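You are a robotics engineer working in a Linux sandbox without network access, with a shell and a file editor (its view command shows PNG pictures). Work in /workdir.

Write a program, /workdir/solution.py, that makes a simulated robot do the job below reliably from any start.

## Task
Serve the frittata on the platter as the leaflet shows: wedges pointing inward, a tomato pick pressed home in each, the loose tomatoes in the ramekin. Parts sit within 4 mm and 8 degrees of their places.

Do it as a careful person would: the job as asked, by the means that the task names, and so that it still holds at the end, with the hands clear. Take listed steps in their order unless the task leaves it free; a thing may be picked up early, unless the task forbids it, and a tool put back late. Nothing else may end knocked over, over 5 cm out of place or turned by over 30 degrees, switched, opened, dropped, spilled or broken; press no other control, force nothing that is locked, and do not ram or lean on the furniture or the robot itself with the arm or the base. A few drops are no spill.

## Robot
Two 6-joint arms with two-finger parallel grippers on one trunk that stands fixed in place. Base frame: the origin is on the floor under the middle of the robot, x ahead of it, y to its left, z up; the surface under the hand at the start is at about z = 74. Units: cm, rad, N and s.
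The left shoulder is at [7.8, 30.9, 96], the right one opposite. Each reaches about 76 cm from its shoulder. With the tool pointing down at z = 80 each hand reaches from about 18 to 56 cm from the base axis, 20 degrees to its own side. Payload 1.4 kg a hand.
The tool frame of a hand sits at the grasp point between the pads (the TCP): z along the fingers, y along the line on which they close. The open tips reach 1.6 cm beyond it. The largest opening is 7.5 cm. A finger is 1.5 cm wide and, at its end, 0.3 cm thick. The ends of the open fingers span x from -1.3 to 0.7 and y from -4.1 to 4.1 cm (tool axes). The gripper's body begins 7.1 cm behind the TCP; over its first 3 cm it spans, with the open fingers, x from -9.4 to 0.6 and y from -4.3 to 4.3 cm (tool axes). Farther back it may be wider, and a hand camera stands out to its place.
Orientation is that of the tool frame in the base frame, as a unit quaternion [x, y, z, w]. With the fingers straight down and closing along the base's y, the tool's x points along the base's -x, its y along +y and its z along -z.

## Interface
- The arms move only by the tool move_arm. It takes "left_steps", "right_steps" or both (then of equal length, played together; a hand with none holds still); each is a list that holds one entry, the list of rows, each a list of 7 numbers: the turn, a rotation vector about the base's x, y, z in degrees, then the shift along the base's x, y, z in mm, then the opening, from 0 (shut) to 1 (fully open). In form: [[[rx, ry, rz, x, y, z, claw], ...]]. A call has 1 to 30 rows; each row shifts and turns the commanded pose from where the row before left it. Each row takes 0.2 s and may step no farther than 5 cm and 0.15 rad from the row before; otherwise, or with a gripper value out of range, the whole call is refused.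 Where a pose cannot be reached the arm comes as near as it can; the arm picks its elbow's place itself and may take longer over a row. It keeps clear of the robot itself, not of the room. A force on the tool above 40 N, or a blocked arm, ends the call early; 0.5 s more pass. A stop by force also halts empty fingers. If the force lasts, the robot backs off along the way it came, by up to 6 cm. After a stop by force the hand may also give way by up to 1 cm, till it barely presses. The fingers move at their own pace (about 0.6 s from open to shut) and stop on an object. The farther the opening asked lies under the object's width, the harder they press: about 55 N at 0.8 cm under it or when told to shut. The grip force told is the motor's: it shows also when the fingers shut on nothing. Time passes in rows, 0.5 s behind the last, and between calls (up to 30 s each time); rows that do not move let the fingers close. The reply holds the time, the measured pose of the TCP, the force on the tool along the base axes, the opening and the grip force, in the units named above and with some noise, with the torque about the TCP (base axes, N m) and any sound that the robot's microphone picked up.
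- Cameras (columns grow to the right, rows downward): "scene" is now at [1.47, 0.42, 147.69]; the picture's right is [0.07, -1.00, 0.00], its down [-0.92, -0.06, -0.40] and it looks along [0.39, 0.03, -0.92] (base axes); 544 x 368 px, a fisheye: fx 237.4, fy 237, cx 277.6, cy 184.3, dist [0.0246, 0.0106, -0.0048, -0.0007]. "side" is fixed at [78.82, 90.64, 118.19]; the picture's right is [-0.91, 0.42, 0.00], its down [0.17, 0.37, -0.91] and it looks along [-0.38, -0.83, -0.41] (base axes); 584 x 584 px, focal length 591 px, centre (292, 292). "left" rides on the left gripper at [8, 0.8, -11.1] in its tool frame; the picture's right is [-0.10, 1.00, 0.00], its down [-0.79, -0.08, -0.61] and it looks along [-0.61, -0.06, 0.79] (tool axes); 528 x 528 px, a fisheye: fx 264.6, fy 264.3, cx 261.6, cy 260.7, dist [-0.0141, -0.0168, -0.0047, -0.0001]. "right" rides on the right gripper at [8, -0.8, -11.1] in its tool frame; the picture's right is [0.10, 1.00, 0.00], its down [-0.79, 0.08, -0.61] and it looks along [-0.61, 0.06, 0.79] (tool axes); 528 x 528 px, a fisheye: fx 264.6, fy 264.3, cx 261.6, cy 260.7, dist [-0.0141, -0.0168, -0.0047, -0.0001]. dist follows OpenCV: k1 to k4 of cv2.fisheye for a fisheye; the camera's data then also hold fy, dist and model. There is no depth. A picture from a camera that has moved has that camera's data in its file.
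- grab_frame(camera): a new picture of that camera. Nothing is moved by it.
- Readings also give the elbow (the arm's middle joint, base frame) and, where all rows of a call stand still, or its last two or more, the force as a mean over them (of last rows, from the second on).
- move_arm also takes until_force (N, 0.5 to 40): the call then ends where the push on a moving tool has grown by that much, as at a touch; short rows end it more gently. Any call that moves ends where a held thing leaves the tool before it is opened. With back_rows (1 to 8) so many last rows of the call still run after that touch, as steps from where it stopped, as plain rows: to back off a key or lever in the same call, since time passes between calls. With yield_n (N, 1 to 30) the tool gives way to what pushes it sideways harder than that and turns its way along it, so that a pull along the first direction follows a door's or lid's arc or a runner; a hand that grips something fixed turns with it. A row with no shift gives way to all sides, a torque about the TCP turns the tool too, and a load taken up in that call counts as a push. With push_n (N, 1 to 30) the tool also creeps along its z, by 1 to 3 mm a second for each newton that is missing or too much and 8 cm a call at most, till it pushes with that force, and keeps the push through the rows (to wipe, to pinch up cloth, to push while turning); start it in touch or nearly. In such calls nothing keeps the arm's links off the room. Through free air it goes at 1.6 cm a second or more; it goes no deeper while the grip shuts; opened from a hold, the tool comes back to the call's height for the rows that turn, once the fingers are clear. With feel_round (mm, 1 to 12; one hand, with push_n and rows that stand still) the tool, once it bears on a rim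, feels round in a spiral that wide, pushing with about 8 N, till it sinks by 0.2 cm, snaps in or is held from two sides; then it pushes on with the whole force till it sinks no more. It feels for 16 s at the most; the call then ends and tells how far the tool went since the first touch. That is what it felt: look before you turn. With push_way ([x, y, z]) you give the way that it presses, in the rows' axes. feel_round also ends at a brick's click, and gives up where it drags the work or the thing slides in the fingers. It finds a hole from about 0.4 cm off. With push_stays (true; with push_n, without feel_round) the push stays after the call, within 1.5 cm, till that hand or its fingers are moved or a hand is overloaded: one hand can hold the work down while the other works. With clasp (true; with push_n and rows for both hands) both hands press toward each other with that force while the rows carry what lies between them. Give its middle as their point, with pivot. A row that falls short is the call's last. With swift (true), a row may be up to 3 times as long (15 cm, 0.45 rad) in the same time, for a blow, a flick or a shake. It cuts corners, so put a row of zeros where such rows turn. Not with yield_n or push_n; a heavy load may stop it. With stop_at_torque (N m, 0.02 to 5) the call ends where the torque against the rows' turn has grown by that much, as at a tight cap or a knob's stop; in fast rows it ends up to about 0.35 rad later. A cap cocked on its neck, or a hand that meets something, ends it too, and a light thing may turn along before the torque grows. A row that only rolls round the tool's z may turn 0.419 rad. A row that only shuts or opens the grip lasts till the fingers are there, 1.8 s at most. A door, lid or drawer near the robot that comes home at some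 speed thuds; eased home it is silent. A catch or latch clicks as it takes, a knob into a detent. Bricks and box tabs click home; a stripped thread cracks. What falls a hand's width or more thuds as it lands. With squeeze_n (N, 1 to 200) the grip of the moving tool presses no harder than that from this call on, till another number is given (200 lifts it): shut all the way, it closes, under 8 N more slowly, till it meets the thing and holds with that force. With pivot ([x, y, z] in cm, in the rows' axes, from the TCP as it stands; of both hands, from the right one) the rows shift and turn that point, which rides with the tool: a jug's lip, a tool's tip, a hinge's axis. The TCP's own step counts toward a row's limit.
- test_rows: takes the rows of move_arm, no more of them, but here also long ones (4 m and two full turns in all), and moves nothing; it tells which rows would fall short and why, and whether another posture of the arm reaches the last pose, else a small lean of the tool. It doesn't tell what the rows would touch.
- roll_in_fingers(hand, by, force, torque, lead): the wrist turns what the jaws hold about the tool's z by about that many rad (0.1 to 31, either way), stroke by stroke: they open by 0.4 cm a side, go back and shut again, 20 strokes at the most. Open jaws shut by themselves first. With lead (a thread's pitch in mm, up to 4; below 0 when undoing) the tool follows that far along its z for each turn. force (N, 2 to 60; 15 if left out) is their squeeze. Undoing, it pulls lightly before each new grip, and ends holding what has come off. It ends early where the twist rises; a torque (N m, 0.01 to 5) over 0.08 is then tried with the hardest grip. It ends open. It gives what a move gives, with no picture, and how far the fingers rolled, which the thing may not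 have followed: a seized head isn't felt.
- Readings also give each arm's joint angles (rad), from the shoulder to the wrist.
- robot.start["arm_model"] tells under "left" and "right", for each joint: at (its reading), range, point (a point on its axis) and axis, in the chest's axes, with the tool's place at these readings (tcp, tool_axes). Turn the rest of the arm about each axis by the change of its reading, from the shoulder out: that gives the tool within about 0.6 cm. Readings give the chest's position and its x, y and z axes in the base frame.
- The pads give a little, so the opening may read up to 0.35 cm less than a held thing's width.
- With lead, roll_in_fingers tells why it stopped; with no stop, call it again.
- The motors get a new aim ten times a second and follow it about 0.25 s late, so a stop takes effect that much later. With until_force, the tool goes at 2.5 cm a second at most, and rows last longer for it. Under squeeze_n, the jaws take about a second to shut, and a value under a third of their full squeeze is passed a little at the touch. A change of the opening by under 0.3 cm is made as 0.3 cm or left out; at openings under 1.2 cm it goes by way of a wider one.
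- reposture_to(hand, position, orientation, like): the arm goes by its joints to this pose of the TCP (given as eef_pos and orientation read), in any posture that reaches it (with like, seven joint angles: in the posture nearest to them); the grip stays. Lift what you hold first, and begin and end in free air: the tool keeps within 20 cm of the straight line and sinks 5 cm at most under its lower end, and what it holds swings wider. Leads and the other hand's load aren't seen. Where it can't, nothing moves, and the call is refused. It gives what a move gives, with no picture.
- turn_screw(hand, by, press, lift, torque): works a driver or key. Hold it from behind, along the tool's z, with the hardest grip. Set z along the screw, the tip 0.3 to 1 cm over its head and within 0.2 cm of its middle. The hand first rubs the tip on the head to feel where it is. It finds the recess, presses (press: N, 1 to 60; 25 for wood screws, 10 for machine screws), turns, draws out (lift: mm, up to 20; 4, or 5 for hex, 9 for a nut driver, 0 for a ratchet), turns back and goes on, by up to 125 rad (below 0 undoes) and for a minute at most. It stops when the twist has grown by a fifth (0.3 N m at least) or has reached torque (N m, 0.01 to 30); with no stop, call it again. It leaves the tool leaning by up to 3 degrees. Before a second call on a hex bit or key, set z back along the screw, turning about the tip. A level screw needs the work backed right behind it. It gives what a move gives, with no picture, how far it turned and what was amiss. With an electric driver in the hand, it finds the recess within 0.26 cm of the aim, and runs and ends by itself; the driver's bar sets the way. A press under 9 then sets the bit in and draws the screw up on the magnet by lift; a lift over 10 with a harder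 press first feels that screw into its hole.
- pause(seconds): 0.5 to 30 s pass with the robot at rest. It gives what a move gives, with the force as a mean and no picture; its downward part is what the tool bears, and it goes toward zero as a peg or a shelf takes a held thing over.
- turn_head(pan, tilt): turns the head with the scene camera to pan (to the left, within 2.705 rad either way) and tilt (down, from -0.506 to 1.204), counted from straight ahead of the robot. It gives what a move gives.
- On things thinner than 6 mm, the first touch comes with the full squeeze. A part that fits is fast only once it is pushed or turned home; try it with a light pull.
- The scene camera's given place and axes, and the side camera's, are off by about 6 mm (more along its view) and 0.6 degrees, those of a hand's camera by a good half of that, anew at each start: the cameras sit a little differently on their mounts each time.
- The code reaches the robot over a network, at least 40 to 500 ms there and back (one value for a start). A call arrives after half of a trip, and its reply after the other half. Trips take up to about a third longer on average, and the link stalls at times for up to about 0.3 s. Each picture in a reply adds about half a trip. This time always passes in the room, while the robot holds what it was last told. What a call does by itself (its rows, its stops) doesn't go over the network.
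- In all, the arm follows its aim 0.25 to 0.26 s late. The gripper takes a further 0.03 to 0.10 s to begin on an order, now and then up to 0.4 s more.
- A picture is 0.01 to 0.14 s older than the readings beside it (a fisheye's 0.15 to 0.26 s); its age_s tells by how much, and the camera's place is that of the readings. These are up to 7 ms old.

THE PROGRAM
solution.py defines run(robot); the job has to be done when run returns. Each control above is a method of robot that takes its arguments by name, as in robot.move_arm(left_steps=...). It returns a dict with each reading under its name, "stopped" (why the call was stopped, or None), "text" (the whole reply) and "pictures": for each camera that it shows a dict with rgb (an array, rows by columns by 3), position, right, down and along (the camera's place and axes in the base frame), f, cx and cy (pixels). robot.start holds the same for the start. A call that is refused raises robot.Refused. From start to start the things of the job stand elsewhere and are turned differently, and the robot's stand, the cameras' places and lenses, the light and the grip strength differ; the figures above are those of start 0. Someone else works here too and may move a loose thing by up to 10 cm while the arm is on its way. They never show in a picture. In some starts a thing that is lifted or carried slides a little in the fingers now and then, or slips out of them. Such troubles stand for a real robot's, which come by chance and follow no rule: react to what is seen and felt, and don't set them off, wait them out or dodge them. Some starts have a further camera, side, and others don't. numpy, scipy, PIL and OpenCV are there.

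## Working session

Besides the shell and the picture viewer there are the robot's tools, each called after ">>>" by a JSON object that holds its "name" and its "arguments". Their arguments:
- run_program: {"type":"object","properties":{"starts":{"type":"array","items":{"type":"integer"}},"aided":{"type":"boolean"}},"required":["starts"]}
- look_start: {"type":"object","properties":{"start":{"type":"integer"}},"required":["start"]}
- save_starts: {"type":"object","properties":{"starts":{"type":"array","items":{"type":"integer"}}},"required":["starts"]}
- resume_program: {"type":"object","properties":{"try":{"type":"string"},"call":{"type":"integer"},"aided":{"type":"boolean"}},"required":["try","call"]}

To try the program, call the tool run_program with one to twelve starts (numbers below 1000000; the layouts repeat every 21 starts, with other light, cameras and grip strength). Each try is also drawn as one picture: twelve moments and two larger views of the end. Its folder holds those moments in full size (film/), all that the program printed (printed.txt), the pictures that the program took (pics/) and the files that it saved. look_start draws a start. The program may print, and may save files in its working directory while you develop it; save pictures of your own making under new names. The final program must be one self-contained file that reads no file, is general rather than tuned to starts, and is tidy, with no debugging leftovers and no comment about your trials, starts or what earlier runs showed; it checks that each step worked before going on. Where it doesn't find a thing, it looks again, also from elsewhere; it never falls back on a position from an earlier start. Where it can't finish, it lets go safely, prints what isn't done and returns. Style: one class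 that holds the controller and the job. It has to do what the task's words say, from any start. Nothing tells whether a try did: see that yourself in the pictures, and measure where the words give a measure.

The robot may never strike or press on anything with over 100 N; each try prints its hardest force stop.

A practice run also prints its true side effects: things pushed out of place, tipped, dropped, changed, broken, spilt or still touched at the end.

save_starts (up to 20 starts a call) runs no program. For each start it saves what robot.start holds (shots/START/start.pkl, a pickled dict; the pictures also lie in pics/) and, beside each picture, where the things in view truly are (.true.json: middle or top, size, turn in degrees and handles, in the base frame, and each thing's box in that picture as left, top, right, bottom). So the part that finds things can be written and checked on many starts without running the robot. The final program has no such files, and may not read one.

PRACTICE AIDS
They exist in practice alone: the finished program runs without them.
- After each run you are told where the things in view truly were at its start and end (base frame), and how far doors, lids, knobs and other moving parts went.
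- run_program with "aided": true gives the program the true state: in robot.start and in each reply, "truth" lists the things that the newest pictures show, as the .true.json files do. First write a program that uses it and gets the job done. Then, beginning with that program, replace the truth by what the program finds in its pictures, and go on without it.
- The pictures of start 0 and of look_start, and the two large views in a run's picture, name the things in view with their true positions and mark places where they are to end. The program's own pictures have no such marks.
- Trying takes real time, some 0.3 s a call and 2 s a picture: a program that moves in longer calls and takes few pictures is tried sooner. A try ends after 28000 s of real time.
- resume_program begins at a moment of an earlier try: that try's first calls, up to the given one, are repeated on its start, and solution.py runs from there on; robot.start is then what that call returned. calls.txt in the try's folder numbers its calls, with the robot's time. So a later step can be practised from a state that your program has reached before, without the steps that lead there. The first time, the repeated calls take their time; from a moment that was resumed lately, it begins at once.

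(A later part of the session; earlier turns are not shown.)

```bash
cd /workdir; cat src/a_geometry.py src/b_views.py
```

```text
"""Serves the frittata as the leaflet shows it.

The hands' cameras survey the table, and the same pictures calibrate the arms. The far side of the
platter is out of reach, so a hand draws it nearer first. The ramekin, the tomatoes, the wedges and
the picks then go onto it in the leaflet's order.
Lengths are in cm, angles in rad, forces in N; a pose is a 4 x 4 matrix in the base frame.
"""
import itertools
import re
from collections import Counter
from types import SimpleNamespace as Record

import cv2
import numpy as np
from scipy import ndimage
from scipy.spatial import ConvexHull
from scipy.spatial.transform import Rotation

HANDS = ("left", "right")
TABLE = 74.0
UP = np.array([0.0, 0.0, 1.0])
DOWNWARD = np.diag([-1.0, 1.0, -1.0])
SECTOR = np.pi / 3
deg = np.radians


# ---------------------------------------------------------------- geometry

def norm(v):
    return np.linalg.norm(v, axis=-1)


def unit(v):
    return np.asarray(v, float) / (norm(v)[..., None] + 1e-12)


def wrap(angle, period=2 * np.pi):
    return (angle + period / 2) % period - period / 2


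def heading(v):
    return np.arctan2(v[..., 1], v[..., 0])


def polar(angle):
    return np.stack([np.cos(angle), np.sin(angle), np.zeros_like(angle)], -1)


def about(axis, angle):
    """Rotation matrices about one of the coordinate axes."""
    out = np.zeros(np.shape(angle) + (3, 3))
    i, j = (axis + 1) % 3, (axis + 2) % 3
    out[..., axis, axis] = 1
    out[..., i, i] = out[..., j, j] = np.cos(angle)
    out[..., j, i] = np.sin(angle)
    out[..., i, j] = -np.sin(angle)
    return out


def turn(vector):
    return Rotation.from_rotvec(vector).as_matrix()


def turn_between(a, b):
    """The least rotation that takes direction a to direction b."""
    return turn(unit(np.cross(a, b)) * np.arccos(np.clip(unit(a) @ unit(b), -1, 1)))


def pose(rotation, position):
    out = np.zeros(np.broadcast_shapes(np.shape(rotation)[:-2], np.shape(position)[:-1]) + (4, 4))
    out[..., :3, :3], out[..., :3, 3], out[..., 3, 3] = rotation, position, 1
    return out


def rot(frame):
    return frame[..., :3, :3]


def pos(frame):
    return frame[..., :3, 3]


def inverse(frame):
    back = np.swapaxes(rot(frame), -1, -2)
    return pose(back, -(back @ frame[..., :3, 3:])[..., 0])


def apply(frame, points):
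    """Points of a frame, given in its parent; many frames take a list of points each."""
    offset = pos(frame) if np.ndim(points) == 1 or frame.ndim == 2 else pos(frame)[..., None, :]
    return np.asarray(points, float) @ np.swapaxes(rot(frame), -1, -2) + offset


def shifted(frame, by):
    return pose(rot(frame), pos(frame) + by)


def nudged(frame, twist):
    """The frame turned about its origin by twist[:3] and shifted by twist[3:]."""
    return pose(turn(twist[:3]) @ rot(frame), pos(frame) + twist[3:])


def twist_to(a, b):
    return np.r_[Rotation.from_matrix(rot(b) @ rot(a).T).as_rotvec(), pos(b) - pos(a)]


def placed(rotation, local, point):
    """Poses with these rotations that bring their own point `local` to `point`."""
    return pose(rotation, point - (rotation @ np.asarray(local, float)[..., None])[..., 0])


def grid(*axes):
    return [a.ravel() for a in np.meshgrid(*axes, indexing="ij")]


def tool_rotation(yaw, bank, tilt):
    """Fingers down; tilt leans them away from the camera, bank lifts one finger over the other."""
    return about(2, yaw) @ about(0, bank) @ about(1, -np.asarray(tilt)) @ DOWNWARD


def backed(tool, height):
    """The tool drawn back between its fingers' faces, as steeply as can be."""
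    closing = tool[..., :3, 1]
    return shifted(tool, height * unit(UP - closing * closing[..., 2:]))


def eased(count):
    t = np.arange(1, count + 1) / count
    return 1 - (1 - t) ** 2 * (1 + 2 * t)


def steady(count):
    steps = np.minimum(np.arange(1, count + 1), np.arange(count, 0, -1)).clip(0, 8)
    return np.cumsum(steps) / steps.sum()


# ---------------------------------------------------------------- arms

STIFFNESS = np.array([80.0, 80.0, 80.0, 10.0, 10.0, 10.0])
FULL_GAP = 7.5
# How an arm departs from its readings: joint offsets, sag per N m, play, the camera's seat, the base's place.
FLAW_MEAN = np.r_[0, -5, -3, -10, 0, 0, 0, 0.85, -0.15, 6, 0, 7, -2, [0] * 14] / 1e3
FLAW_SPREAD = np.r_[8, 8, 8, 35, 30, 30, 0.1, 0.5, 0.6, 3, 8, 5, 1, [0.4] * 5, [5] * 3, [300] * 3, [3000] * 3] / 1e3
# How far a joint trails its command, in mrad: constant, friction, load, friction under load.
LAG_MEAN = np.array([[0, 8, 0, 0], [-2, 10.5, -0.4, 2.4], [-3, 11, 0, 1.5], [0, 19, 0, 3], [0, 19, 0, 0], [0, 16, 0, 0]])
LAG_SPREAD = np.array([2, 3, 0.3, 0.4] * 6)
# At rest only the turntable keeps some of its drive, which holds it to one side of its play.
REST_DRIVE = np.array([0.35, 0, 0, 0, 0, 0])
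# How well the commanded pose is known after the robot has set it to the measured one, in (mm, mrad) squared.
OFFSET_DOUBT = np.diag([2.0, 2, 2, 6, 6, 6]) ** 2
# By how much a joint misses a small step, as it sticks and slips.
JITTER = np.array([1.2, 4, 5, 4, 3, 3]) / 1e3


def read_arm(start, hand):
    """The arm's dimensions and limits: a turntable, three parallel joints, a side joint and a roll."""
    model, used = start["arm_model"][hand], [0, 1, 3, 4, 5, 6]
    chest = np.round(start["chest position"], 1)
    point, axis, at = (np.array(model[key], float)[used] for key in ("point", "axis", "at"))
    point += chest
    tool, outward = np.array(model["tool_axes"]).T, np.cross(axis[1], UP)
    sign = np.sign([axis[0, 2], 1, 1, 1, axis[4] @ outward, -axis[5] @ tool[:, 2]])
    forearm = point[3] - point[2]
    bend = at[1] + at[2] - np.arctan2(forearm @ outward, forearm[2])
    zero = np.array([0, 0, bend, -bend, np.pi / 2, 0])
    reach = np.linalg.lstsq(np.c_[axis[4], -axis[5]], point[5] - point[4], rcond=None)[0][0]
    wrist = point[4] + reach * axis[4]
    limits = (np.array(model["range"])[used] - zero[:, None]) * sign[:, None]
    arm = Record(name=hand, base=np.r_[point[0, :2], point[1, 2]], flaws=FLAW_MEAN, slack=np.zeros(6),
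                 low=limits.min(1), high=limits.max(1),
                 links=[(point[1] - point[0]) @ outward, norm(point[2] - point[1]), norm(forearm), norm(wrist - point[3])],
                 tcp=(np.array(model["tcp"]) + chest - wrist) @ tool)
    # Whatever the flaws are, together they leave the fingertips within millimetres of their reading at the start.
    q = (at - zero) * sign
    lever = 100 * jacobian(arm, q)[:3]
    drift = np.hstack([lever, lever * joint_loads(arm, q), np.zeros((3, 12)), np.eye(3)])
    arm.flaws = arm.flaw_mean = np.r_[FLAW_MEAN[:24], -drift @ FLAW_MEAN]
    arm.flaw_hold = np.diag(FLAW_SPREAD ** -2) + drift.T @ drift / 0.3 ** 2
    return arm


def skeleton(arm, q):
    """Shoulder, elbow, end of the forearm, wrist and the tool's pose."""
    outward, pitch = polar(q[..., 0]), np.cumsum(q[..., 1:4], -1)
    joints = [arm.base + arm.flaws[24:] + arm.links[0] * outward]
    for i in range(3):
        along = np.sin(pitch[..., i, None]) * outward + np.cos(pitch[..., i, None]) * UP
        joints.append(joints[-1] + arm.links[i + 1] * along)
    rotation = (about(2, q[..., 0]) @ about(1, pitch[..., 2] - np.pi) @ about(0, q[..., 4])
                @ about(2, q[..., 5]) @ DOWNWARD)
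    return (*joints, pose(rotation, joints[-1] + rotation @ arm.tcp))


def tool_pose(arm, q):
    return skeleton(arm, q)[-1]


def joint_angles(arm, tool):
    wrist = pos(tool) - rot(tool) @ arm.tcp - arm.base - arm.flaws[24:]
    yaw = heading(wrist)
    m = about(2, -yaw) @ rot(tool) @ DOWNWARD
    pitch = np.arctan2(m[..., 0, 2], m[..., 2, 2]) + np.pi
    offset, upper, fore, link = arm.links
    x = norm(wrist[..., :2]) - offset - link * np.sin(pitch)
    z = wrist[..., 2] - link * np.cos(pitch)
    elbow = np.arccos(np.clip((x * x + z * z - upper ** 2 - fore ** 2) / (2 * upper * fore), -1, 1))
    shoulder = np.arctan2(x, z) - np.arctan2(fore * np.sin(elbow), upper + fore * np.cos(elbow))
    return np.stack([yaw, shoulder, elbow, pitch - shoulder - elbow, -np.arcsin(np.clip(m[..., 1, 2], -1, 1)),
                     np.arctan2(m[..., 1, 0], m[..., 1, 1])], -1)


def read_angles(arm, tool):
    """The joint angles that belong to a pose as the robot reports it."""
    return joint_angles(arm, shifted(tool, arm.flaws[24:]))


def joint_room(arm, q):
    """How far the joints are from their stops and the elbow from being stretched; below 0 is too near."""
    return np.minimum(np.minimum(q - arm.low, arm.high - q).min(-1) - 0.09, q[..., 2] - 0.28)


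def joint_loads(arm, q):
    """The torque of gravity on each joint, in N m."""
    shoulder, elbow, end, wrist, tool = skeleton(arm, q)
    centres = np.array([(shoulder + elbow) / 2, (elbow + end) / 2, (end + wrist) / 2, wrist + rot(tool) @ [0.3, 0, 5.5]])
    weights = np.outer([1.3, 1.0, 0.45, 0.9], -0.0981 * UP)
    across = polar(q[0] + np.pi / 2)
    side = about(2, q[0]) @ about(1, q[1:4].sum() - np.pi)[:, 0]
    hinges = [(shoulder, across, 0), (elbow, across, 1), (end, across, 2), (wrist, side, 3), (wrist, -tool[:3, 2], 3)]
    return np.array([0] + [np.cross(centres[i:] - at, weights[i:]).sum(0) @ axis for at, axis, i in hinges])


def joint_flaws(flaws, loads, way):
    """True joint angles less their readings."""
    return flaws[:6] + flaws[6:12] * loads + flaws[12:18] * way


def jacobian(arm, q, point=(0, 0, 0)):
    """Per joint: the shift of a point of the tool in m, then the tool's turn in its own axes."""
    here, there = tool_pose(arm, q), tool_pose(arm, q + 1e-4 * np.eye(6))
    shift = (apply(there, point) - apply(here, point)) / 100
    return np.hstack([shift, Rotation.from_matrix(rot(here).T @ rot(there)).as_rotvec()]).T * 1e4


def trim(arm, q, goal, point):
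    """A small step toward a pose, judged at a point of the tool, by only those joints that are worth their jitter."""
    tool, weights = tool_pose(arm, q), np.array([1, 1, 0.5, 3, 3, 3])
    lack = weights * np.r_[apply(goal, point) - apply(tool, point), twist_to(tool, goal)[:3] @ rot(tool)]
    levers = (weights * [100, 100, 100, 1, 1, 1])[:, None] * jacobian(arm, q, point)
    choices = np.array(list(itertools.product((0, 1), repeat=6)))
    steps = np.linalg.pinv(levers * choices[:, None]) @ lack
    return steps[np.argmin(norm(lack - steps @ levers.T) ** 2 + choices @ (norm(levers.T) * JITTER) ** 2 + norm(steps) ** 2)]


def lag_terms(arm, q, way):
    """What the trailing of the joints is linear in: their friction, and an offset of the commanded pose."""
    loads, terms = joint_loads(arm, q), np.zeros((6, 30))
    for j in range(6):
        terms[j, 4 * j:4 * j + 4] = 1, way[j], loads[j], way[j] * abs(loads[j])
    jac = jacobian(arm, q)
    terms[:, 24:] = np.linalg.solve(jac.T @ jac + 1e-4 * np.eye(6), jac.T)
    return terms


def command_for(arm, reading, drive):
    """The command under which the joints stand at a reading, driven by these shares of their friction."""
    return reading + lag_terms(arm, reading, drive) @ arm.lag / 1e3


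# ---------------------------------------------------------------- shapes

def ring(radius, z, count=32):
    return radius * polar(np.arange(count) * 2 * np.pi / count) + z * UP


def convex(points, tint=None, radius=None, hollow=False):
    """A convex part; one with a tint is looked for in pictures, one with a radius is a ball."""
    points = np.asarray(points, float)
    middle = points.mean(0)
    return Record(points=points, tint=tint, radius=radius, hollow=hollow, middle=middle, size=norm(points - middle).max(),
                  planes=np.unique(ConvexHull(points).equations.round(4), axis=0))


def ball(radius, tint=None, at=0.0):
    rings = [ring(radius * np.cos(a), radius * np.sin(a), 10) for a in deg([-75, -45, -15, 15, 45, 75])]
    return convex(at + np.vstack(rings), tint, radius)


def prism(corners, bottom, top, tint=None):
    return convex([[x, y, z] for z in (bottom, top) for x, y in corners], tint)


def dish(low_radius, bottom, high_radius, top, tint, count):
    return convex(np.vstack([ring(low_radius, bottom, count), ring(high_radius, top, count)]), tint, hollow=True)


def slab(length, width, height, corner, tint):
    arcs = [(np.sign(np.cos(a)) * (length / 2 - corner) + corner * np.cos(a), np.sign(np.sin(a)) * (width / 2 - corner) + corner * np.sin(a))
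            for a in deg(np.add.outer([0, 90, 180, 270], [1, 30, 60, 89]).ravel())]
    return prism(arcs, 0, height, tint)


def pick_parts(at):
    """A tomato, the green slice under it, the stick and its knob."""
    return [ball(1.17, "red", at), convex(at + np.vstack([ring(1.33, -1.82), ring(1.33, -1.28)]), "green"),
            convex(at + np.vstack([ring(0.14, 3.3, 6), ring(0.14, -2.9, 6), PICK_TIP])), ball(0.35, None, at + 3.37 * UP)]


RIM = 14.71
FLOOR = 0.8
WEDGE_PLACE = 9.08
# Half of a wedge's outline, at mid height and at its faces; the edges between are rounded off.
WEDGE_OUTLINE = np.array([[(-4.32, 0.05), (-4.18, 0.235), (3.85, 2.485), (4.02, 2.39), (4.27, 1.2), (4.36, 0)],
                          [(-4.23, 0.01), (-4.13, 0.15), (3.8, 2.4), (3.94, 2.34), (4.18, 1.2), (4.27, 0)]])
HOLE = np.array([1.35, 0.0, 1.3])
HEEL = np.array([4.2, 0.0, -1.3])
PICK_TIP = np.array([0.0, 0.0, -3.85])
PICK_SEAT = HOLE + 1.85 * UP
SHAPES = {
    "platter": [dish(13.85, 0.2, RIM, 1.63, "white", 120), dish(3.72, FLOOR, 3.72, 1.3, None, 32)],
    "board": [slab(23.6, 22.6, 1.2, 2.0, "brown")],
    "holder": [slab(8.8, 15.0, 2.5, 0.6, "brown")],
    "tray": [slab(4.8, 21.8, 0.6, 1.6, "white")],
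    "ramekin": [dish(3.5, 0.07, 4.3, 3.34, "blue", 48)],
    "tomato": [ball(1.17, "red")],
    "wedge": [convex([(x, side * y, z) for i, z in ((1, -1.24), (0, -1.15), (0, 1.18), (1, 1.27))
                      for x, y in WEDGE_OUTLINE[i] for side in (1, -1)], "egg")],
    "pick": pick_parts(0.0),
}
PIERCED_WEDGE = SHAPES["wedge"] + pick_parts(PICK_SEAT)
# Hollow things as lines in their section (radius, height, radius, height, half thickness).
SECTIONS = {"platter": [(0, 0.4, 13.5, 0.4, 0.35), (13.8, 0.3, 14.35, 1.2, 0.38), (3.88, 0.4, 3.88, 1.0, 0.2)],
            "ramekin": [(0, 0.2, 3.2, 0.2, 0.2), (3.2, 0.2, 4.1, 3.2, 0.2)]}

# A finger from its tip backward: z, front edge, back edge, thickness.
FINGER = np.array([[1.6, 0.55, 0.0, 0.3], [0.9, 0.62, -0.7, 0.38], [0.0, 0.7, -1.7, 0.5], [-0.8, 0.75, -2.55, 0.7],
                   [-2.0, 0.8, -3.9, 1.25], [-3.5, 0.9, -5.5, 1.95], [-5.0, 1.0, -8.5, 2.6], [-6.5, 1.0, -9.0, 2.6]])
PAD = np.array([0.05, 0.0, 1.0])
FINGERTIP = np.array([0.2, 0.0, 1.3])
FINGER_PARTS = [(side, convex([[x, side * y, z] for z, front, back, thick in rows for x in (front, back) for y in (0, thick)]))
                for side in (1, -1) for rows in (FINGER[:4], FINGER[3:6], FINGER[5:] * [1, 1, 0.6, 1])]
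FINGER_EDGES = np.array([[np.interp(-z, -FINGER[:, 0], FINGER[:, i]), 0, z] for i in (1, 2) for z in np.arange(1.6, -2.5, -0.1)])
PALM_PARTS = [prism([(-9.4, -4.5), (-9.4, 4.5), (0.9, 4.5), (0.9, -4.5)], -10, -6.5), prism(ring(3.2, 0, 12)[:, :2] - [4.4, 0], -20, -8)]
< truncated lines 344-407 >
...rt.planes[:, 3]).max(1) for part in thing.parts], 0)


def parts_of(things):
    return [(part, thing.pose) for thing in things for part in thing.parts]


def corners(thing):
    return np.vstack([part.points for part in thing.parts])


def pierced(thing):
    return len(thing.parts) == len(PIERCED_WEDGE)



# ---------------------------------------------------------------- pictures

# A pixel is described by how yellow, how red and how bright it is; a tint is a direction in that space.
TINTS = {"red": (0, 1, 0), "egg": (1, -1.5, 0), "green": (0.4, -1, 0), "blue": (-1, 0, -0.2), "white": (-1, 0, 0),
         "brown": (0, 4, -0.1)}
# By how much a tint must exceed the table's to count at all, and to count in full.
RAMPS = {"red": (0.3, 0.6), "egg": (0.08, 0.25), "green": (0.04, 0.14), "blue": (0.5, 0.65), "white": (0.06, 0.18),
         "brown": (0.05, 0.3)}
LENS_CIRCLE = 272
JOINT_SLACK = 0.0025
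EDGE_DOUBT = 0.8


def camera_pose(picture):
    axes = np.array([picture[key] for key in ("right", "down", "along")]).T
    return pose(Rotation.from_matrix(axes).as_matrix(), picture["position"])


def make_view(picture, arm, other):
    """A picture of a hand's camera, with its colours, its place and how far the robot lets it see."""
    red, green, blue = cv2.split(np.log(cv2.GaussianBlur(picture["rgb"].astype(np.float32), (0, 0), 0.7) + 4))
    view = Record(arm=arm, rgb=picture["rgb"], colour=cv2.merge([(red + green) / 2 - blue, red - green, (red + green + blue) / 3]),
                  focal=np.array([picture["f"], picture["fy"]]), centre=np.array([picture["cx"], picture["cy"]]),
                  dist=picture["dist"], reading=read_angles(arm, camera_pose(picture) @ inverse(arm.seat)),
                  way=arm.way, slack=np.zeros(6))
    view.loads = joint_loads(arm, view.reading)
    view.tool, view.eye = mounted(view, arm.flaws)
    height, width = view.rgb.shape[:2]
    pixels = np.stack(np.meshgrid(np.arange(1, width, 2.0), np.arange(1, height, 2.0)), -1)
    rays = rays_of(view, pixels.reshape(-1, 2))
    depth = np.where(norm(pixels - view.centre).ravel() < LENS_CIRCLE, np.inf, 0)
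    for part, frame in hand_parts(view.tool, arm.gap) + hand_parts(true_pose(other), other.gap):
        depth = np.minimum(depth, entry(part, frame, pos(view.eye), rays, 0.2))
    mount = apply(true_pose(other), [[2, 0, -12], [8, 0, -12]]), (3, 3)
    for spheres in (link_spheres(arm, view.reading), link_spheres(other, true_angles(other)), mount):
        for centre, radius in zip(*spheres):
            depth = np.minimum(depth, ball_entry(centre - pos(view.eye), radius + 0.5, rays))
    view.depth = np.pad(depth.reshape(pixels.shape[:2])[2:-2, 2:-2], 2).astype(np.float32)
    return view


def mounted(view, flaws):
    """The poses of the tool and of the camera, had the arm these flaws."""
    tool = tool_pose(view.arm, view.reading + joint_flaws(flaws, view.loads, view.way) + view.slack)
    tool = shifted(tool, flaws[24:] - view.arm.flaws[24:])
    return tool, tool @ view.arm.seat @ pose(turn(flaws[18:21]), flaws[21:24])


def remount(views):
    """Forgets what a fit has told of the hands' own places in these views."""
    for view in views:
        view.slack = np.zeros(6)
        view.tool, view.eye = mounted(view, view.arm.flaws)


def lens(view, angle):
    return 1 + np.polyval([*view.dist[::-1], 0], angle ** 2)


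def project(view, points):
    local = (points - pos(view.eye)) @ rot(view.eye)
    aside = norm(local[..., :2]) + 1e-9
    angle = np.arctan2(aside, local[..., 2])
    return local[..., :2] * (angle * lens(view, np.minimum(angle, 1.2)) / aside)[..., None] * view.focal + view.centre


def rays_of(view, pixels):
    flat = (pixels - view.centre) / view.focal
    angle = bent = norm(flat)
    for _ in range(4):
        angle = bent / lens(view, np.minimum(angle, 1.2))
    return np.c_[unit(flat) * np.sin(angle)[:, None], np.cos(angle)] @ rot(view.eye).T


def sample(image, pixels, mode=cv2.INTER_LINEAR):
    """The image's values at any array of pixels."""
    count = pixels.size // 2
    rows = np.resize((pixels - 0.5).astype(np.float32), (count // 512 + 1, 512, 2))
    values = cv2.remap(image, rows, None, mode, borderMode=cv2.BORDER_REPLICATE)
    return values.reshape(-1, *image.shape[2:])[:count].reshape(pixels.shape[:-1] + image.shape[2:]).astype(np.float32)


def ball_entry(centre, radius, rays):
    along = rays @ centre
    inside = radius ** 2 - centre @ centre + along ** 2
    return np.where((inside > 0) & (along > 0), along - np.sqrt(np.abs(inside)), np.inf)


def entry(part, frame, eye, rays, pad=0.0):
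    """How far rays from the eye go until they enter the part."""
    eye, rays = apply(inverse(frame), eye), rays @ rot(frame)
    if part.radius:
        return ball_entry(part.middle - eye, part.radius + pad, rays)
    out = np.full(len(rays), np.inf)
    aside = part.middle - eye
    near = norm(np.cross(rays, aside)) < part.size + pad + 0.5
    slope = rays[near] @ part.planes[:, :3].T + 1e-9
    cut = -(part.planes[:, :3] @ eye + part.planes[:, 3] - pad) / slope
    first, last = np.where(slope < 0, cut, 0).max(1, initial=0), np.where(slope > 0, cut, np.inf).min(1, initial=np.inf)
    through_opening = part.hollow & (np.abs(eye[2] + first * rays[near, 2] - part.points[:, 2].max() - pad) < 0.01)
    out[near] = np.where(first < last, np.where(through_opening, last, first), np.inf)
    return out


def in_sight(view, points, blockers=(), pad=0.03):
    """The pixels of points, and which of the points neither the robot nor a blocking part hides."""
    pixels, away = project(view, points), points - pos(view.eye)
    seen = sample(view.depth, pixels / 2, cv2.INTER_NEAREST) > norm(away)
    for part, frame in blockers:
        if seen.any():
            seen[seen] = entry(part, frame, pos(view.eye), unit(away[seen]), pad) > norm(away[seen])
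    return pixels, seen


def outline(part, eye):
    """Points on the part's silhouette as seen from the eye, with their tangents."""
    count = int(np.clip(14 * part.size + 20, 36, 130))
    ahead = unit(part.middle - eye)
    right = unit(np.cross(ahead, [0.3, 0.5, 0.8]))
    down = np.cross(ahead, right)
    if part.radius:
        sine, circle = min(part.radius / norm(part.middle - eye), 1), ring(1, 0, count)[:, :2]
        return (part.middle + part.radius * (np.sqrt(1 - sine ** 2) * circle @ [right, down] - sine * ahead),
                circle @ [down, -right])
    away = part.points - eye
    flat = away @ np.c_[right, down] / np.maximum(away @ ahead, 0.01)[:, None]
    hull = part.points[cv2.convexHull(flat.astype(np.float32), returnPoints=False)[:, 0]]
    sides = np.roll(hull, -1, 0) - hull
    ends = np.r_[0, np.cumsum(norm(unit(hull + sides - eye) - unit(hull - eye)))]
    spots = (np.arange(count) + 0.5) / count * ends[-1]
    k = np.searchsorted(ends, spots) - 1
    return hull[k] + sides[k] * ((spots - ends[k]) / np.diff(ends)[k])[:, None], unit(sides[k])


def peaks(responses, steps):
    """Where each row has its maximum, between samples, and how high that is."""
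    i, rows = np.clip(responses.argmax(1), 1, len(steps) - 2), np.arange(len(responses))
    before, top, after = responses[rows, i - 1], responses[rows, i], responses[rows, i + 1]
    return steps[i] + np.clip((before - after) / np.minimum(2 * (before - 2 * top + after), -1e-9), -1, 1) * (steps[1] - steps[0]), top


def shade(view, tint, pixels):
    """How strongly pixels show a tint, with no heed to shades that lie far beyond its range."""
    low, high = RAMPS[tint]
    return np.clip((sample(view.colour, pixels) - view.arm.table) @ TINTS[tint], 2 * low - high, 2 * high - low)


def find_edges(view, tint, pixels, normals, width):
    """Along each normal: the offset at which the tint ends, and how sharply it does."""
    steps = np.arange(-2.5 * width - 2, 2.5 * width + 2.01, 0.5)
    lines = pixels[:, None] + steps[:, None] * normals[:, None]
    lines = lines + np.array([-1, 0, 1])[:, None, None, None] * (normals[:, None, ::-1] * [1, -1])
    shades, rgb = shade(view, tint, lines).mean(0), sample(view.rgb, lines).mean(0)
    drop = np.pad(shades[:, :-6] - shades[:, 6:], ((0, 0), (3, 3)))
    rough, strength = peaks(drop * np.exp(-0.5 * (steps / (1.5 * width)) ** 2), steps)
    change = np.pad(norm(rgb[:, :-4] - rgb[:, 4:]), ((0, 0), (2, 2)))
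    return peaks(change * np.exp(-0.5 * ((steps - rough[:, None]) / 1.5) ** 2), steps)[0], strength


def best_shift(view, pieces, reach):
    """The shift in the picture, within reach, that lays the pieces of an outline best on the edges of their tints."""
    shifts = np.stack(grid(*[np.arange(-reach, reach + 1, 2.0)] * 2), -1)
    drop = np.hstack([shade(view, tint, pixels + shifts[:, None] - 3 * normals) - shade(view, tint, pixels + shifts[:, None] + 3 * normals)
                      for _, pixels, normals, tint in pieces])
    return shifts[np.argmax(np.clip(drop, -0.3, 0.3).mean(1) - 0.03 * (norm(shifts) / reach) ** 2)]


def trace(view, thing, width, others=(), reach=0):
    """The visible outline of a thing: its own points, where the picture shows them, the normals, the contrast."""
    eye, own = apply(inverse(thing.pose), pos(view.eye)), [part for part in thing.parts if part.tint]
    pieces = []
    for part in own:
        points, tangents = outline(part, eye)
        spot = unit(apply(thing.pose, part.middle) - pos(view.eye))
        blockers = [(other, thing.pose) for other in own if other is not part]
        for other, frame in others:
            away = apply(frame, other.middle) - pos(view.eye)
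            if norm(np.cross(away, spot)) < other.size + part.size * norm(away) / norm(part.middle - eye) + 0.5:
                blockers.append((other, frame))
        pixels, seen = in_sight(view, apply(thing.pose, points), blockers, 0.025 * width)
        normals = unit(project(view, apply(thing.pose, points + 0.02 * tangents)) - pixels)[:, ::-1] * [1, -1]
        normals *= np.sign((normals * (pixels - project(view, apply(thing.pose, part.middle)))).sum(1))[:, None]
        if seen.any():
            pieces.append((points[seen], pixels[seen], normals[seen], part.tint))
    if sum(len(piece[0]) for piece in pieces) < 10:
        return None
    points, pixels, normals = (np.concatenate([piece[i] for piece in pieces]) for i in range(3))
    shift = best_shift(view, pieces, reach) if reach else 0
    offsets, strength = np.hstack([find_edges(view, tint, at + shift, out, width) for _, at, out, tint in pieces])
    return Record(view=view, thing=thing, points=points, pixels=pixels + shift + offsets[:, None] * normals,
                  normals=normals, strength=strength)


def misses(sighting):
    """By how many pixels the outline misses the edges, and how that changes as its points move."""
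    points = apply(sighting.thing.pose, sighting.points)
    errors = ((project(sighting.view, points + np.vstack([[0, 0, 0], 1e-3 * np.eye(3)])[:, None]) - sighting.pixels) * sighting.normals).sum(-1)
    return errors[0], points, (errors[1:] - errors[0]).T * 1e3


def on_edge(sighting):
    errors, _, slopes = misses(sighting)
    return (np.abs(errors) < 0.9 + 0.04 * norm(slopes)) & (sighting.strength > 0.08)


def adjust(views, things, widths, others=(), reach=0, arms=()):
    """Fits the poses of things to their outlines in the views; given arms, it fits their flaws as well.

    Each thing is held to thing.anchor with thing.hold, a weight matrix on its twist. It gets thing.due,
    the number of its outline's points in sight, thing.shown, those that lie on an edge, their share, thing.match,
    and thing.sides, the number of views that bear it out.
    """
    spans = [slice(6 * i, 6 * i + 6) for i in range(len(things))]
    first = 6 * len(things)
    flaw_spans = {arm.name: np.arange(27) + first + 27 * i for i, arm in enumerate(arms)}
    slack_spans = [np.arange(6) + first + 27 * len(arms) + 6 * i for i in range(len(views) if arms else 0)]
    size = first + 27 * len(arms) + 6 * len(slack_spans)
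    for width in widths:
        sightings = [(i, j, trace(view, thing, width, parts_of([t for t in [*things, *others] if t is not thing]), reach))
                     for i, view in enumerate(views) for j, thing in enumerate(things)]
        sightings = [entry for entry in sightings if entry[2]]
        for loose in (8, 3, 1.5, 1, 1) if reach else (2, 1, 1):
            normal, pull = 1e-6 * np.eye(size), np.zeros(size)
            for thing, span in zip(things, spans):
                normal[span, span] += thing.hold
                pull[span] -= thing.hold @ twist_to(thing.anchor, thing.pose)
            for arm in arms:
                span = flaw_spans[arm.name]
                normal[np.ix_(span, span)] += arm.flaw_hold
                pull[span] -= arm.flaw_hold @ (arm.flaws - arm.flaw_mean)
            levers = []
            for view, span in zip(views, slack_spans):
                normal[span, span] += JOINT_SLACK ** -2
                pull[span] -= view.slack / JOINT_SLACK ** 2
                lever = np.array([twist_to(view.eye, mounted(view, view.arm.flaws + step)[1]) for step in 1e-5 * np.eye(27)]).T * 1e5
                levers.append(np.hstack([lever, lever[:, :6]]))
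            for i, j, sighting in sightings:
                errors, points, slopes = misses(sighting)
                terms, index = np.hstack([np.cross(points - pos(things[j].pose), slopes), slopes]), np.r_[spans[j]]
                if arms:
                    terms = np.hstack([terms, -np.hstack([np.cross(points - pos(views[i].eye), slopes), slopes]) @ levers[i]])
                    index = np.r_[index, flaw_spans[views[i].arm.name], slack_spans[i]]
                weights = np.clip(sighting.strength / 0.15, 0, 1) / (1 + (errors / (0.6 * width * loose)) ** 2) / width ** 2
                # A whole outline may be found a little too wide or too narrow, which tells nothing of its distance.
                weights = np.diag(weights) - np.outer(weights, weights) / (weights.sum() + EDGE_DOUBT ** -2)
                normal[np.ix_(index, index)] += terms.T @ weights @ terms
                pull[index] -= terms.T @ weights @ errors
            step = np.linalg.solve(normal, pull)
            for thing, span in zip(things, spans):
                thing.pose = nudged(thing.pose, step[span])
            for arm in arms:
                arm.flaws = arm.flaws + step[flaw_spans[arm.name]]
            for view, span in zip(views, slack_spans):
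                view.slack = view.slack + step[span]
                view.tool, view.eye = mounted(view, view.arm.flaws)
        reach = 0
    for thing in things:
        hits = [on_edge(sighting) for _, _, sighting in sightings if sighting.thing is thing]
        thing.shown, thing.due = sum(hit.sum() for hit in hits), sum(len(hit) for hit in hits)
        thing.match, thing.sides = thing.shown / max(thing.due, 1), sum(hit.sum() > 9 and hit.mean() > 0.5 for hit in hits)
    return sightings
```

```bash
cd /workdir; sed -n 340,412p src/a_geometry.py; cat src/b_wfind.py
```

```text
FINGER_PARTS = [(side, convex([[x, side * y, z] for z, front, back, thick in rows for x in (front, back) for y in (0, thick)]))
                for side in (1, -1) for rows in (FINGER[:4], FINGER[3:6], FINGER[5:] * [1, 1, 0.6, 1])]
FINGER_EDGES = np.array([[np.interp(-z, -FINGER[:, 0], FINGER[:, i]), 0, z] for i in (1, 2) for z in np.arange(1.6, -2.5, -0.1)])
PALM_PARTS = [prism([(-9.4, -4.5), (-9.4, 4.5), (0.9, 4.5), (0.9, -4.5)], -10, -6.5), prism(ring(3.2, 0, 12)[:, :2] - [4.4, 0], -20, -8)]


def hand_spheres():
    """The hand as rows of x, y, z, radius, and the side to which each one moves as the fingers open."""
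    rows = []
    for z in np.r_[1.6:-1:-0.5, -1.5:-7:-1.0]:
        front, back, thick = (np.interp(-z, -FINGER[:, 0], FINGER[:, i]) for i in (1, 2, 3))
        for x in np.linspace(back, front, 2 + int((front - back) / (0.8 if z > -1 else 1.5))):
            rows += [(x, side * y, z, 0 if z > -1 else 0.15, side) for side in (1, -1) for y in (0, thick)]
    rows += [(x, y, z, 1.2, 0) for x, y, z in zip(*grid(np.linspace(-8.4, -0.2, 6), np.linspace(-3.5, 3.5, 5), [-7.4, -9.3]))]
    rows += [(-4.4, 0, z, 3.6, 0) for z in (-11.5, -14, -16.5)] + [(x, 0, -12, 1.2, 0) for x in (0, 2, 4, 6)]
    return np.array(rows + [(8.9, y, -12, 1.7, 0) for y in (-0.8, 0.8)])


HAND = hand_spheres()


def hand_points(tool, gap, spheres=HAND):
    return apply(tool, spheres[:, :3] + np.multiply.outer(np.multiply.outer(gap, spheres[:, 4] / 2), [0, 1, 0]))


def true_angles(arm, reading=None, way=None):
    reading, way = (arm.reading, arm.way) if reading is None else (reading, way)
    return reading + joint_flaws(arm.flaws, joint_loads(arm, reading), way) + arm.slack


def true_pose(arm):
    return tool_pose(arm, true_angles(arm))


def hand_parts(tool, gap):
    fingers = [(part, tool @ pose(np.eye(3), [0, side * gap / 2, 0])) for side, part in FINGER_PARTS]
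    return fingers + [(part, tool) for part in PALM_PARTS]


def link_spheres(arm, q):
    """Centres and radii of spheres that fill the arm's links."""
    shoulder, elbow, end, wrist, _ = skeleton(arm, q)
    spans = [(shoulder, elbow, (0.4, 0.6, 0.8, 1.0), 5.0), (elbow, end, (0.2, 0.4, 0.6, 0.8), 4.8), (end, wrist, (0, 0.6), 4.2)]
    return (np.stack([a + t * (b - a) for a, b, steps, _ in spans for t in steps], -2),
            np.array([radius for _, _, steps, radius in spans for _ in steps]))


def arm_spheres(arm, q):
    """A coarse hull of a whole arm, to keep the two arms apart."""
    links, radii = link_spheres(arm, q)
    hand = [[-4.4, 0, -14], [-4.2, 0, -7], [-1, 0, -1], [7, 0, -12]]
    return np.concatenate([links, apply(tool_pose(arm, q), hand)], -2), np.r_[radii, 5, 7.5, 5, 4]


def distance_to(thing, points):
    """Signed distance from points to a thing, good up to a few cm."""
    local = apply(inverse(thing.pose), points)
    if thing.kind in SECTIONS:
        flat, out = np.c_[norm(local[:, :2]), local[:, 2]], []
        for r0, z0, r1, z1, thick in SECTIONS[thing.kind]:
            offset, span = flat - [r0, z0], np.array([r1 - r0, z1 - z0])
            out.append(norm(offset - np.outer(np.clip(offset @ span / (span @ span), 0, 1), span)) - thick)
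        if thing.kind == "platter":
            aside = flat[:, 0] * np.sin(wrap(heading(local), SECTOR))
            out.append(norm(np.c_[aside, flat[:, 0] - np.clip(flat[:, 0], 4, 14), np.maximum(flat[:, 1] - 0.95, 0)]) - 0.25)
        return np.min(out, 0)
    return np.min([norm(local - part.middle) - part.radius if part.radius
                   else (local @ part.planes[:, :3].T + part.planes[:, 3]).max(1) for part in thing.parts], 0)


def parts_of(things):
    return [(part, thing.pose) for thing in things for part in thing.parts]



# ---------------------------------------------------------------- finding things

CELL = 0.4
TURN_TIE = 0.02
MAP = np.stack(np.meshgrid(np.arange(20, 90, CELL), np.arange(-64, 74, CELL), [TABLE], indexing="ij"), -1)[:, :, 0]
EVERYWHERE = np.ones(MAP.shape[:2], bool)
COUNTS = {"platter": 1, "board": 1, "holder": 1, "tray": 1, "ramekin": 1, "tomato": 4, "wedge": 6, "pick": 6}
FIXTURES = ("platter", "board", "holder", "tray")
# The heights above the table at which the origin of a thing lies when it rests flat.
RESTS = {"ramekin": (0, FLOOR), "tomato": (1.19, 1.19 + FLOOR, 1.59 + FLOOR), "pick": (1.19,), "wedge": (1.3, 1.3 + FLOOR, 2.5)}
LEAST_MATCH = {"wedge": 0.72, "tomato": 0.7, "ramekin": 0.6}
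ON_ITS_SIDE = about(0, np.pi / 2) @ about(2, deg(15.6))
YAWS = about(2, deg(np.arange(0, 360, 10)))
# How a kind is searched for: the levels at which the views are merged, the heights of its origin, its rotations.
SEARCHES = {
    "platter": ((1.0,), (0,), YAWS[:1]), "ramekin": ((1.0, 2.6), (0,), YAWS[:1]), "board": ((1.1,), (0,), YAWS[:18]),
    "holder": ((2.3,), (0,), YAWS[:18]), "tray": ((0.5,), (0,), YAWS[:18]),
    "tomato": ((1.2, 2.0, 2.8, 3.6), (1.2, 2.0, 2.8), YAWS[:1]),
    "wedge": ((0.7, 1.9, 3.1, 4.3), (1.3, 2.5), np.concatenate([YAWS, YAWS @ ON_ITS_SIDE])),
}


def tie(thing, tilt, yaw, aside, height, anchor=None):
    """Says how well the pose of a thing is known."""
    thing.anchor = thing.pose if anchor is None else anchor
    thing.hold = np.diag(np.array([tilt, tilt, yaw, aside, aside, height]) ** -2.0)
    return thing


def make_thing(kind, frame):
    thing = Record(kind=kind, parts=SHAPES[kind], pose=frame, match=0.0, shown=0, due=0, sides=0, tries=0,
                   home=False, inspected=False, hole_seen=False)
    return tie(thing, *{"wedge": (0.2, 0.3, 2, 0.8), "pick": (0.3, 0.3, 2, 0.8), "tomato": (0.01, 0.01, 2, 0.8),
                        "ramekin": (0.03, 0.01, 2, 0.4)}.get(kind, (0.002, 0.2, 3, 0.02)))


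def let_rest(thing, height=0.8):
    """Ties a thing to the surface under it if it seems to lie flat on it, and else loosely to its height."""
    rests = TABLE + np.array(RESTS.get(thing.kind, [0]))
    rest = rests[np.argmin(np.abs(rests - thing.pose[2, 3]))]
    rolls = thing.kind in ("tomato", "pick")
    if thing.kind == "pick":
        # Its knob lies on the table at the lowest.
        axis, slope = thing.pose[:3, 2], -0.26 - 0.3 * max(thing.pose[2, 3] - rests[0], 0)
        if axis[2] < slope:
            thing.pose = pose(turn_between(axis, polar(heading(axis)) + slope * UP) @ rot(thing.pose), pos(thing.pose))
    tilt, yaw = {"tomato": (0.001, 0.001), "ramekin": (0.05, 0.001), "platter": (0.05, 0.001)}.get(thing.kind, (0.3, 0.3))
    near = abs(rest - max(thing.pose[2, 3], rests[0])) < (0.4 if thing.kind == "ramekin" else 0.22)
    if near and (rolls or thing.pose[2, 2] > np.cos(deg(4))):
        level = rot(thing.pose) if rolls else about(2, heading(thing.pose[:3, 0]))
        return tie(thing, tilt if rolls else 0.003, yaw, 2, 0.03, pose(level, [*thing.pose[:2, 3], rest]))
    return tie(thing, tilt, yaw, 2, height)


def fall(thing):
    """How far a tomato falls when it is let go; all else is set down."""
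    rests = TABLE + np.array(RESTS["tomato"])
    return thing.pose[2, 3] - rests[rests < thing.pose[2, 3] + 0.3].max(initial=rests[0]) if thing.kind == "tomato" else 0


def table_colour(views):
    """The colour of the table in one camera; most of the near half of the map is bare."""
    colours = []
    for view in views:
        pixels, seen = in_sight(view, MAP[5:105:3, 50:290:3])
        colours.append(sample(view.colour, pixels[seen]))
    return np.median(np.concatenate(colours), 0)


def shares(views, points, tint, blockers=()):
    """The share of the views that show a tint at each point; near and steep views count most."""
    total, weights = 0, 1e-4
    for view in views:
        pixels, seen = in_sight(view, points, blockers)
        away, colour = points - pos(view.eye), sample(view.colour, pixels) - view.arm.table
        weight = seen * (np.abs(away[..., 2]) + 2) / norm(away) ** 2
        total, weights = total + weight * np.interp(colour @ TINTS[tint], RAMPS[tint], (0, 1)), weights + weight
    return total / weights


def likely_poses(layers, kind, rotations, heights):
    """Poses at which a shape fills a volume of shares, with little around it: clusters of rivals, best first."""
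    part = SHAPES[kind][0]
    steps = CELL * np.arange(-int(part.size / CELL) - 4, int(part.size / CELL) + 5)
    patch = np.stack(np.meshgrid(steps, steps, [0], indexing="ij"), -1)[:, :, 0]
    frames, scores = [], []
    for rotation, height in itertools.product(rotations, heights):
        local = np.array([patch + (level - height) * UP for level in layers]) @ rotation
        depth = (local @ part.planes[:, :3].T + part.planes[:, 3]).max(-1)
        inside, around = (depth < 0) & (depth > -3), (depth > 0.2) & (depth < 1.3)
        around &= (np.array(list(layers)) > height + (part.points @ rotation[2]).min())[:, None, None]
        if inside.any():
            kernels = inside / inside.sum() - 0.8 * around / around.sum()
            scores.append(sum(cv2.filter2D(share, -1, kernel, borderType=cv2.BORDER_CONSTANT) for share, kernel in zip(layers.values(), kernels)))
            frames.append(pose(rotation, height * UP))
    scores, frames = np.array(scores), np.array(frames)
    best = scores.max(0)
    tops = np.argwhere((best == ndimage.maximum_filter(best, 7)) & (best > 0.1))
    clusters = []
    for i, j in sorted(tops, key=lambda top: -best[tuple(top)]):
        window = np.s_[max(i - 5, 0):i + 6, max(j - 5, 0):j + 6]
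        local = scores[:, window[0], window[1]].reshape(len(frames), -1)
        rivals = []
        for k in np.argsort(-local.max(1)):
            frame = shifted(frames[k], MAP[window].reshape(-1, 3)[local[k].argmax()])
            if local[k].max() < 0.75 * best[i, j] or len(rivals) == 4:
                break
            if all(norm(twist_to(frame, rival) * [2, 2, 2, 0.6, 0.6, 1]) > 1 for rival in rivals):
                rivals.append(frame)
        clusters.append(rivals)
    return clusters


def pick_through(views, centre, blockers=()):
    """The pose of a pick with its tomato here that best explains the green around it, and how green that is."""
    yaw, rise = grid(deg(np.arange(0, 360, 10)), deg([-90, -65, -40, -15, 10, 35, 60, 90]))
    frames = pose(about(2, yaw) @ about(1, np.pi / 2 - rise), centre)
    slices = apply(frames, np.vstack([ring(1.1, -1.55, 12), ring(0.5, -1.8, 4)]))
    green = shares(views, slices, "green", [*blockers, (SHAPES["tomato"][0], frames[0])]).mean(-1)
    return frames[green.argmax()], green.max()


def fitted(views, kind, frames, others):
    """The thing that fits the views best, from these first guesses at its pose."""
    rivals = []
    for frame in frames:
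        rivals.append(make_thing(kind, frame))
        if kind in FIXTURES:
            adjust(views, rivals[-1:], (6, 4), others, reach=24)
        adjust(views, rivals[-1:], (4, 2, 1.2), others, reach=6)
        if rivals[-1].match > 0.8:
            break
    return max(rivals, key=lambda thing: thing.match * thing.shown ** 0.25)


def candidates(views, kind, known=(), area=EVERYWHERE):
    """Clusters of poses in an area of the map at which the views suggest a further thing of this kind."""
    (levels, heights, rotations), tint = SEARCHES[kind], SHAPES[kind][0].tint
    alike = [(part, frame) for part, frame in parts_of(known) if part.tint == tint]
    layers = {level: np.zeros(area.shape, np.float32) for level in levels}
    for level, layer in layers.items():
        layer[area] = shares(views, MAP[area] + level * UP, tint, alike)
    return likely_poses(layers, kind, rotations, heights)


def find_things(views, known, area=EVERYWHERE):
    """The things in the views that are not among the known ones."""
    things = list(known)
    for kinds in (("ramekin",), ("wedge",), ("board",), ("holder",), ("tray",), ("tomato", "pick")):
        clusters = candidates(views, kinds[0], things, area) if any(missing(things, kind) for kind in kinds) else []
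        for rivals in clusters[:40]:
            if any(missing(things, kind) for kind in kinds) and not taken(things, kinds[0], rivals[0]):
                thing = fitted(views, kinds[0], rivals, things)
                if "pick" in kinds:
                    frame, green = pick_through(views, pos(thing.pose), parts_of(things))
                    thing = fitted(views, "pick", [frame], things) if green > 0.35 else thing
                if missing(things, thing.kind) and plausible(views, thing, things):
                    thing.pose = let_rest(thing).anchor
                    things.append(thing)
    return things[len(known):]


def missing(things, kind):
    return COUNTS[kind] - sum(thing.kind == kind or (kind == "pick" and pierced(thing)) for thing in things)


def taken(things, kind, frame):
    """Whether a thing of this kind would lie in one of the things."""
    middle = apply(frame, [SHAPES[kind][0].middle])
    size, round_thing = SHAPES[kind][0].size, kind in ("tomato", "pick")
    return any(distance_to(thing, middle)[0] < (0.9 if round_thing else 0.2)
               or (thing.kind == kind and norm(pos(thing.pose) - pos(frame)) < 0.6 * size)
               for thing in things if round_thing or thing.kind not in ("tomato", "pick"))


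def plausible(views, thing, others):
    """Whether a fitted thing lies on the edges, is filled with its tint and has a place of its own."""
    part = thing.parts[0]
    inner = apply(thing.pose, part.middle + 0.75 * (part.points - part.middle))
    filled = shares(views, inner, part.tint, parts_of(others)).mean() if thing.kind in ("wedge", "tomato") else 1
    return (thing.match > LEAST_MATCH.get(thing.kind, 0.5) and thing.sides > 1 and filled > 0.55
            and -0.5 < apply(thing.pose, part.points)[:, 2].min() - TABLE < 4 and not taken(others, thing.kind, thing.pose))


def align_ribs(views, platter, others):
    """Turns the model of the platter onto its ribs, which show as light strips between dark lines. Faint ones tell only of a large turn."""
    turns = deg(np.arange(-31, 31.1, 0.5))
    rib, radius = grid(np.arange(6) * SECTOR, np.arange(6.0, 13.5))
    tops, aside = radius[:, None] * polar(turns[:, None] + rib) + 1.2 * UP, 0.4 * polar(turns[:, None] + rib + np.pi / 2)
    contrast = 0
    for view in views:
        pixels, seen = in_sight(view, apply(platter.pose, np.array([tops, tops + aside, tops - aside])), parts_of(others))
        middle, left, right = sample(view.colour, pixels)[..., 2]
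        contrast += (np.clip(2 * np.minimum(middle - left, middle - right), -0.1, 0.4) * seen.all(0)).sum(1)
    (found,), (strength,) = peaks(contrast[None], turns)
    if strength > 3 or (strength > 1 and abs(found) > deg(4.5)):
        platter.pose = platter.pose @ pose(about(2, found), np.zeros(3))


def hole_depth(views, frame, others):
    """How much darker than its surroundings the spot of the hole is on a wedge in this pose; 0 if no view shows it."""
    spots = HOLE + np.vstack([[0, 0, 0], ring(0.13, 0, 6)])[:, None] + np.vstack([[0, 0, 0], ring(0.55, 0, 8)])
    total, weights = 0, 0.02
    for view in views:
        pixels, seen = in_sight(view, apply(frame, spots), parts_of(others))
        light, away = sample(view.colour, pixels)[..., 2], pos(view.eye) - apply(frame, HOLE)
        weight = seen.all() * max(unit(away) @ frame[:3, 2] - 0.25, 0) * (20 / norm(away)) ** 2
        total, weights = total + weight * (np.percentile(light[:, 1:], 25, axis=1) - light[:, 0]).max(), weights + weight
    return total / weights


def among(thing, things):
    return any(thing is other for other in things)


def but(things, *left_out):
    return [thing for thing in things if not among(thing, left_out)]


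def hold_still(thing, loose, leeway=0.1):
    """Ties a thing to its pose, so that a single view moves it across the line of sight but not along it."""
    if loose:
        return let_rest(thing, min(4 * leeway, 0.8))
    if thing.kind in FIXTURES:
        return tie(thing, 0.001, 0.001, leeway, 0.01, let_rest(thing).anchor)
    return tie(thing, 0.2 * leeway, 0.2 * leeway, leeway, 0.05)


def pin_depth(thing, view):
    """Ties the turn of what is between a hand's pads and its distance from the camera; one picture may tell too little of them."""
    pad = apply(view.tool, PAD)
    sight = unit(pad - pos(view.eye))
    lever = np.r_[np.cross(pad - pos(thing.pose), sight), sight]
    thing.hold = thing.hold + np.outer(lever, lever) / 0.03 ** 2 + np.diag([1, 1, 1, 0, 0, 0]) / TURN_TIE ** 2
    return thing


def find_platter(views, things, arms):
    """Fits the platter and the arms' flaws to the views, where it was or else where they suggest; tells whether it is there."""
    known = [thing for thing in things if thing.kind == "platter"]
    for platter in known or [make_thing("platter", rivals[0]) for rivals in candidates(views, "platter")[:6]]:
        adjust(views, [platter], (6, 4, 2.5, 1.5), but(things, platter), reach=30, arms=arms)
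        if known or (platter.match > 0.45 and platter.sides > 3):
            things[:] = [platter, *but(things, platter)]
            return True
        for arm in arms:
            arm.flaws = arm.flaw_mean
        remount(views)
    return False


def make_out(views, things, arms):
    """Adds what the views show to the things; the better the things are known, the better the arms' flaws are."""
    for _ in range(4 if find_platter(views, things, arms) else 0):
        new = find_things(views, things)
        things += new
        rough = [thing for thing in things if thing.kind in FIXTURES[1:]]
        for widths in (2, 1.2, 1), (1,):
            adjust(views, [let_rest(thing) for thing in but(things, *rough)], widths, rough, arms=arms)
        adjust(views, rough, (3, 2, 1.2), but(things, *rough), reach=6)
        if not new or not any(missing(things, kind) for kind in COUNTS):
            break


def vanished(thing, things):
    """Whether the last fit of a known thing had it in sight and did not find it, or found one of the others."""
    if thing.kind not in FIXTURES and taken(but(things, thing), thing.kind, thing.pose):
        return True
    return thing.due > 16 and thing.match < 0.6 * LEAST_MATCH.get(thing.kind, 0.6)


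def clearly_seen(thing):
    return thing.shown > 14 and thing.match > 0.8 * LEAST_MATCH.get(thing.kind, 0.6)


def still_there(views, things):
    """Those of the things that the views show where they were."""
    for thing in things:
        adjust(views, [hold_still(thing, not thing.home)], (3, 1.5), but(things, thing), reach=6)
    return [thing for thing in things if not vanished(thing, things)]
```

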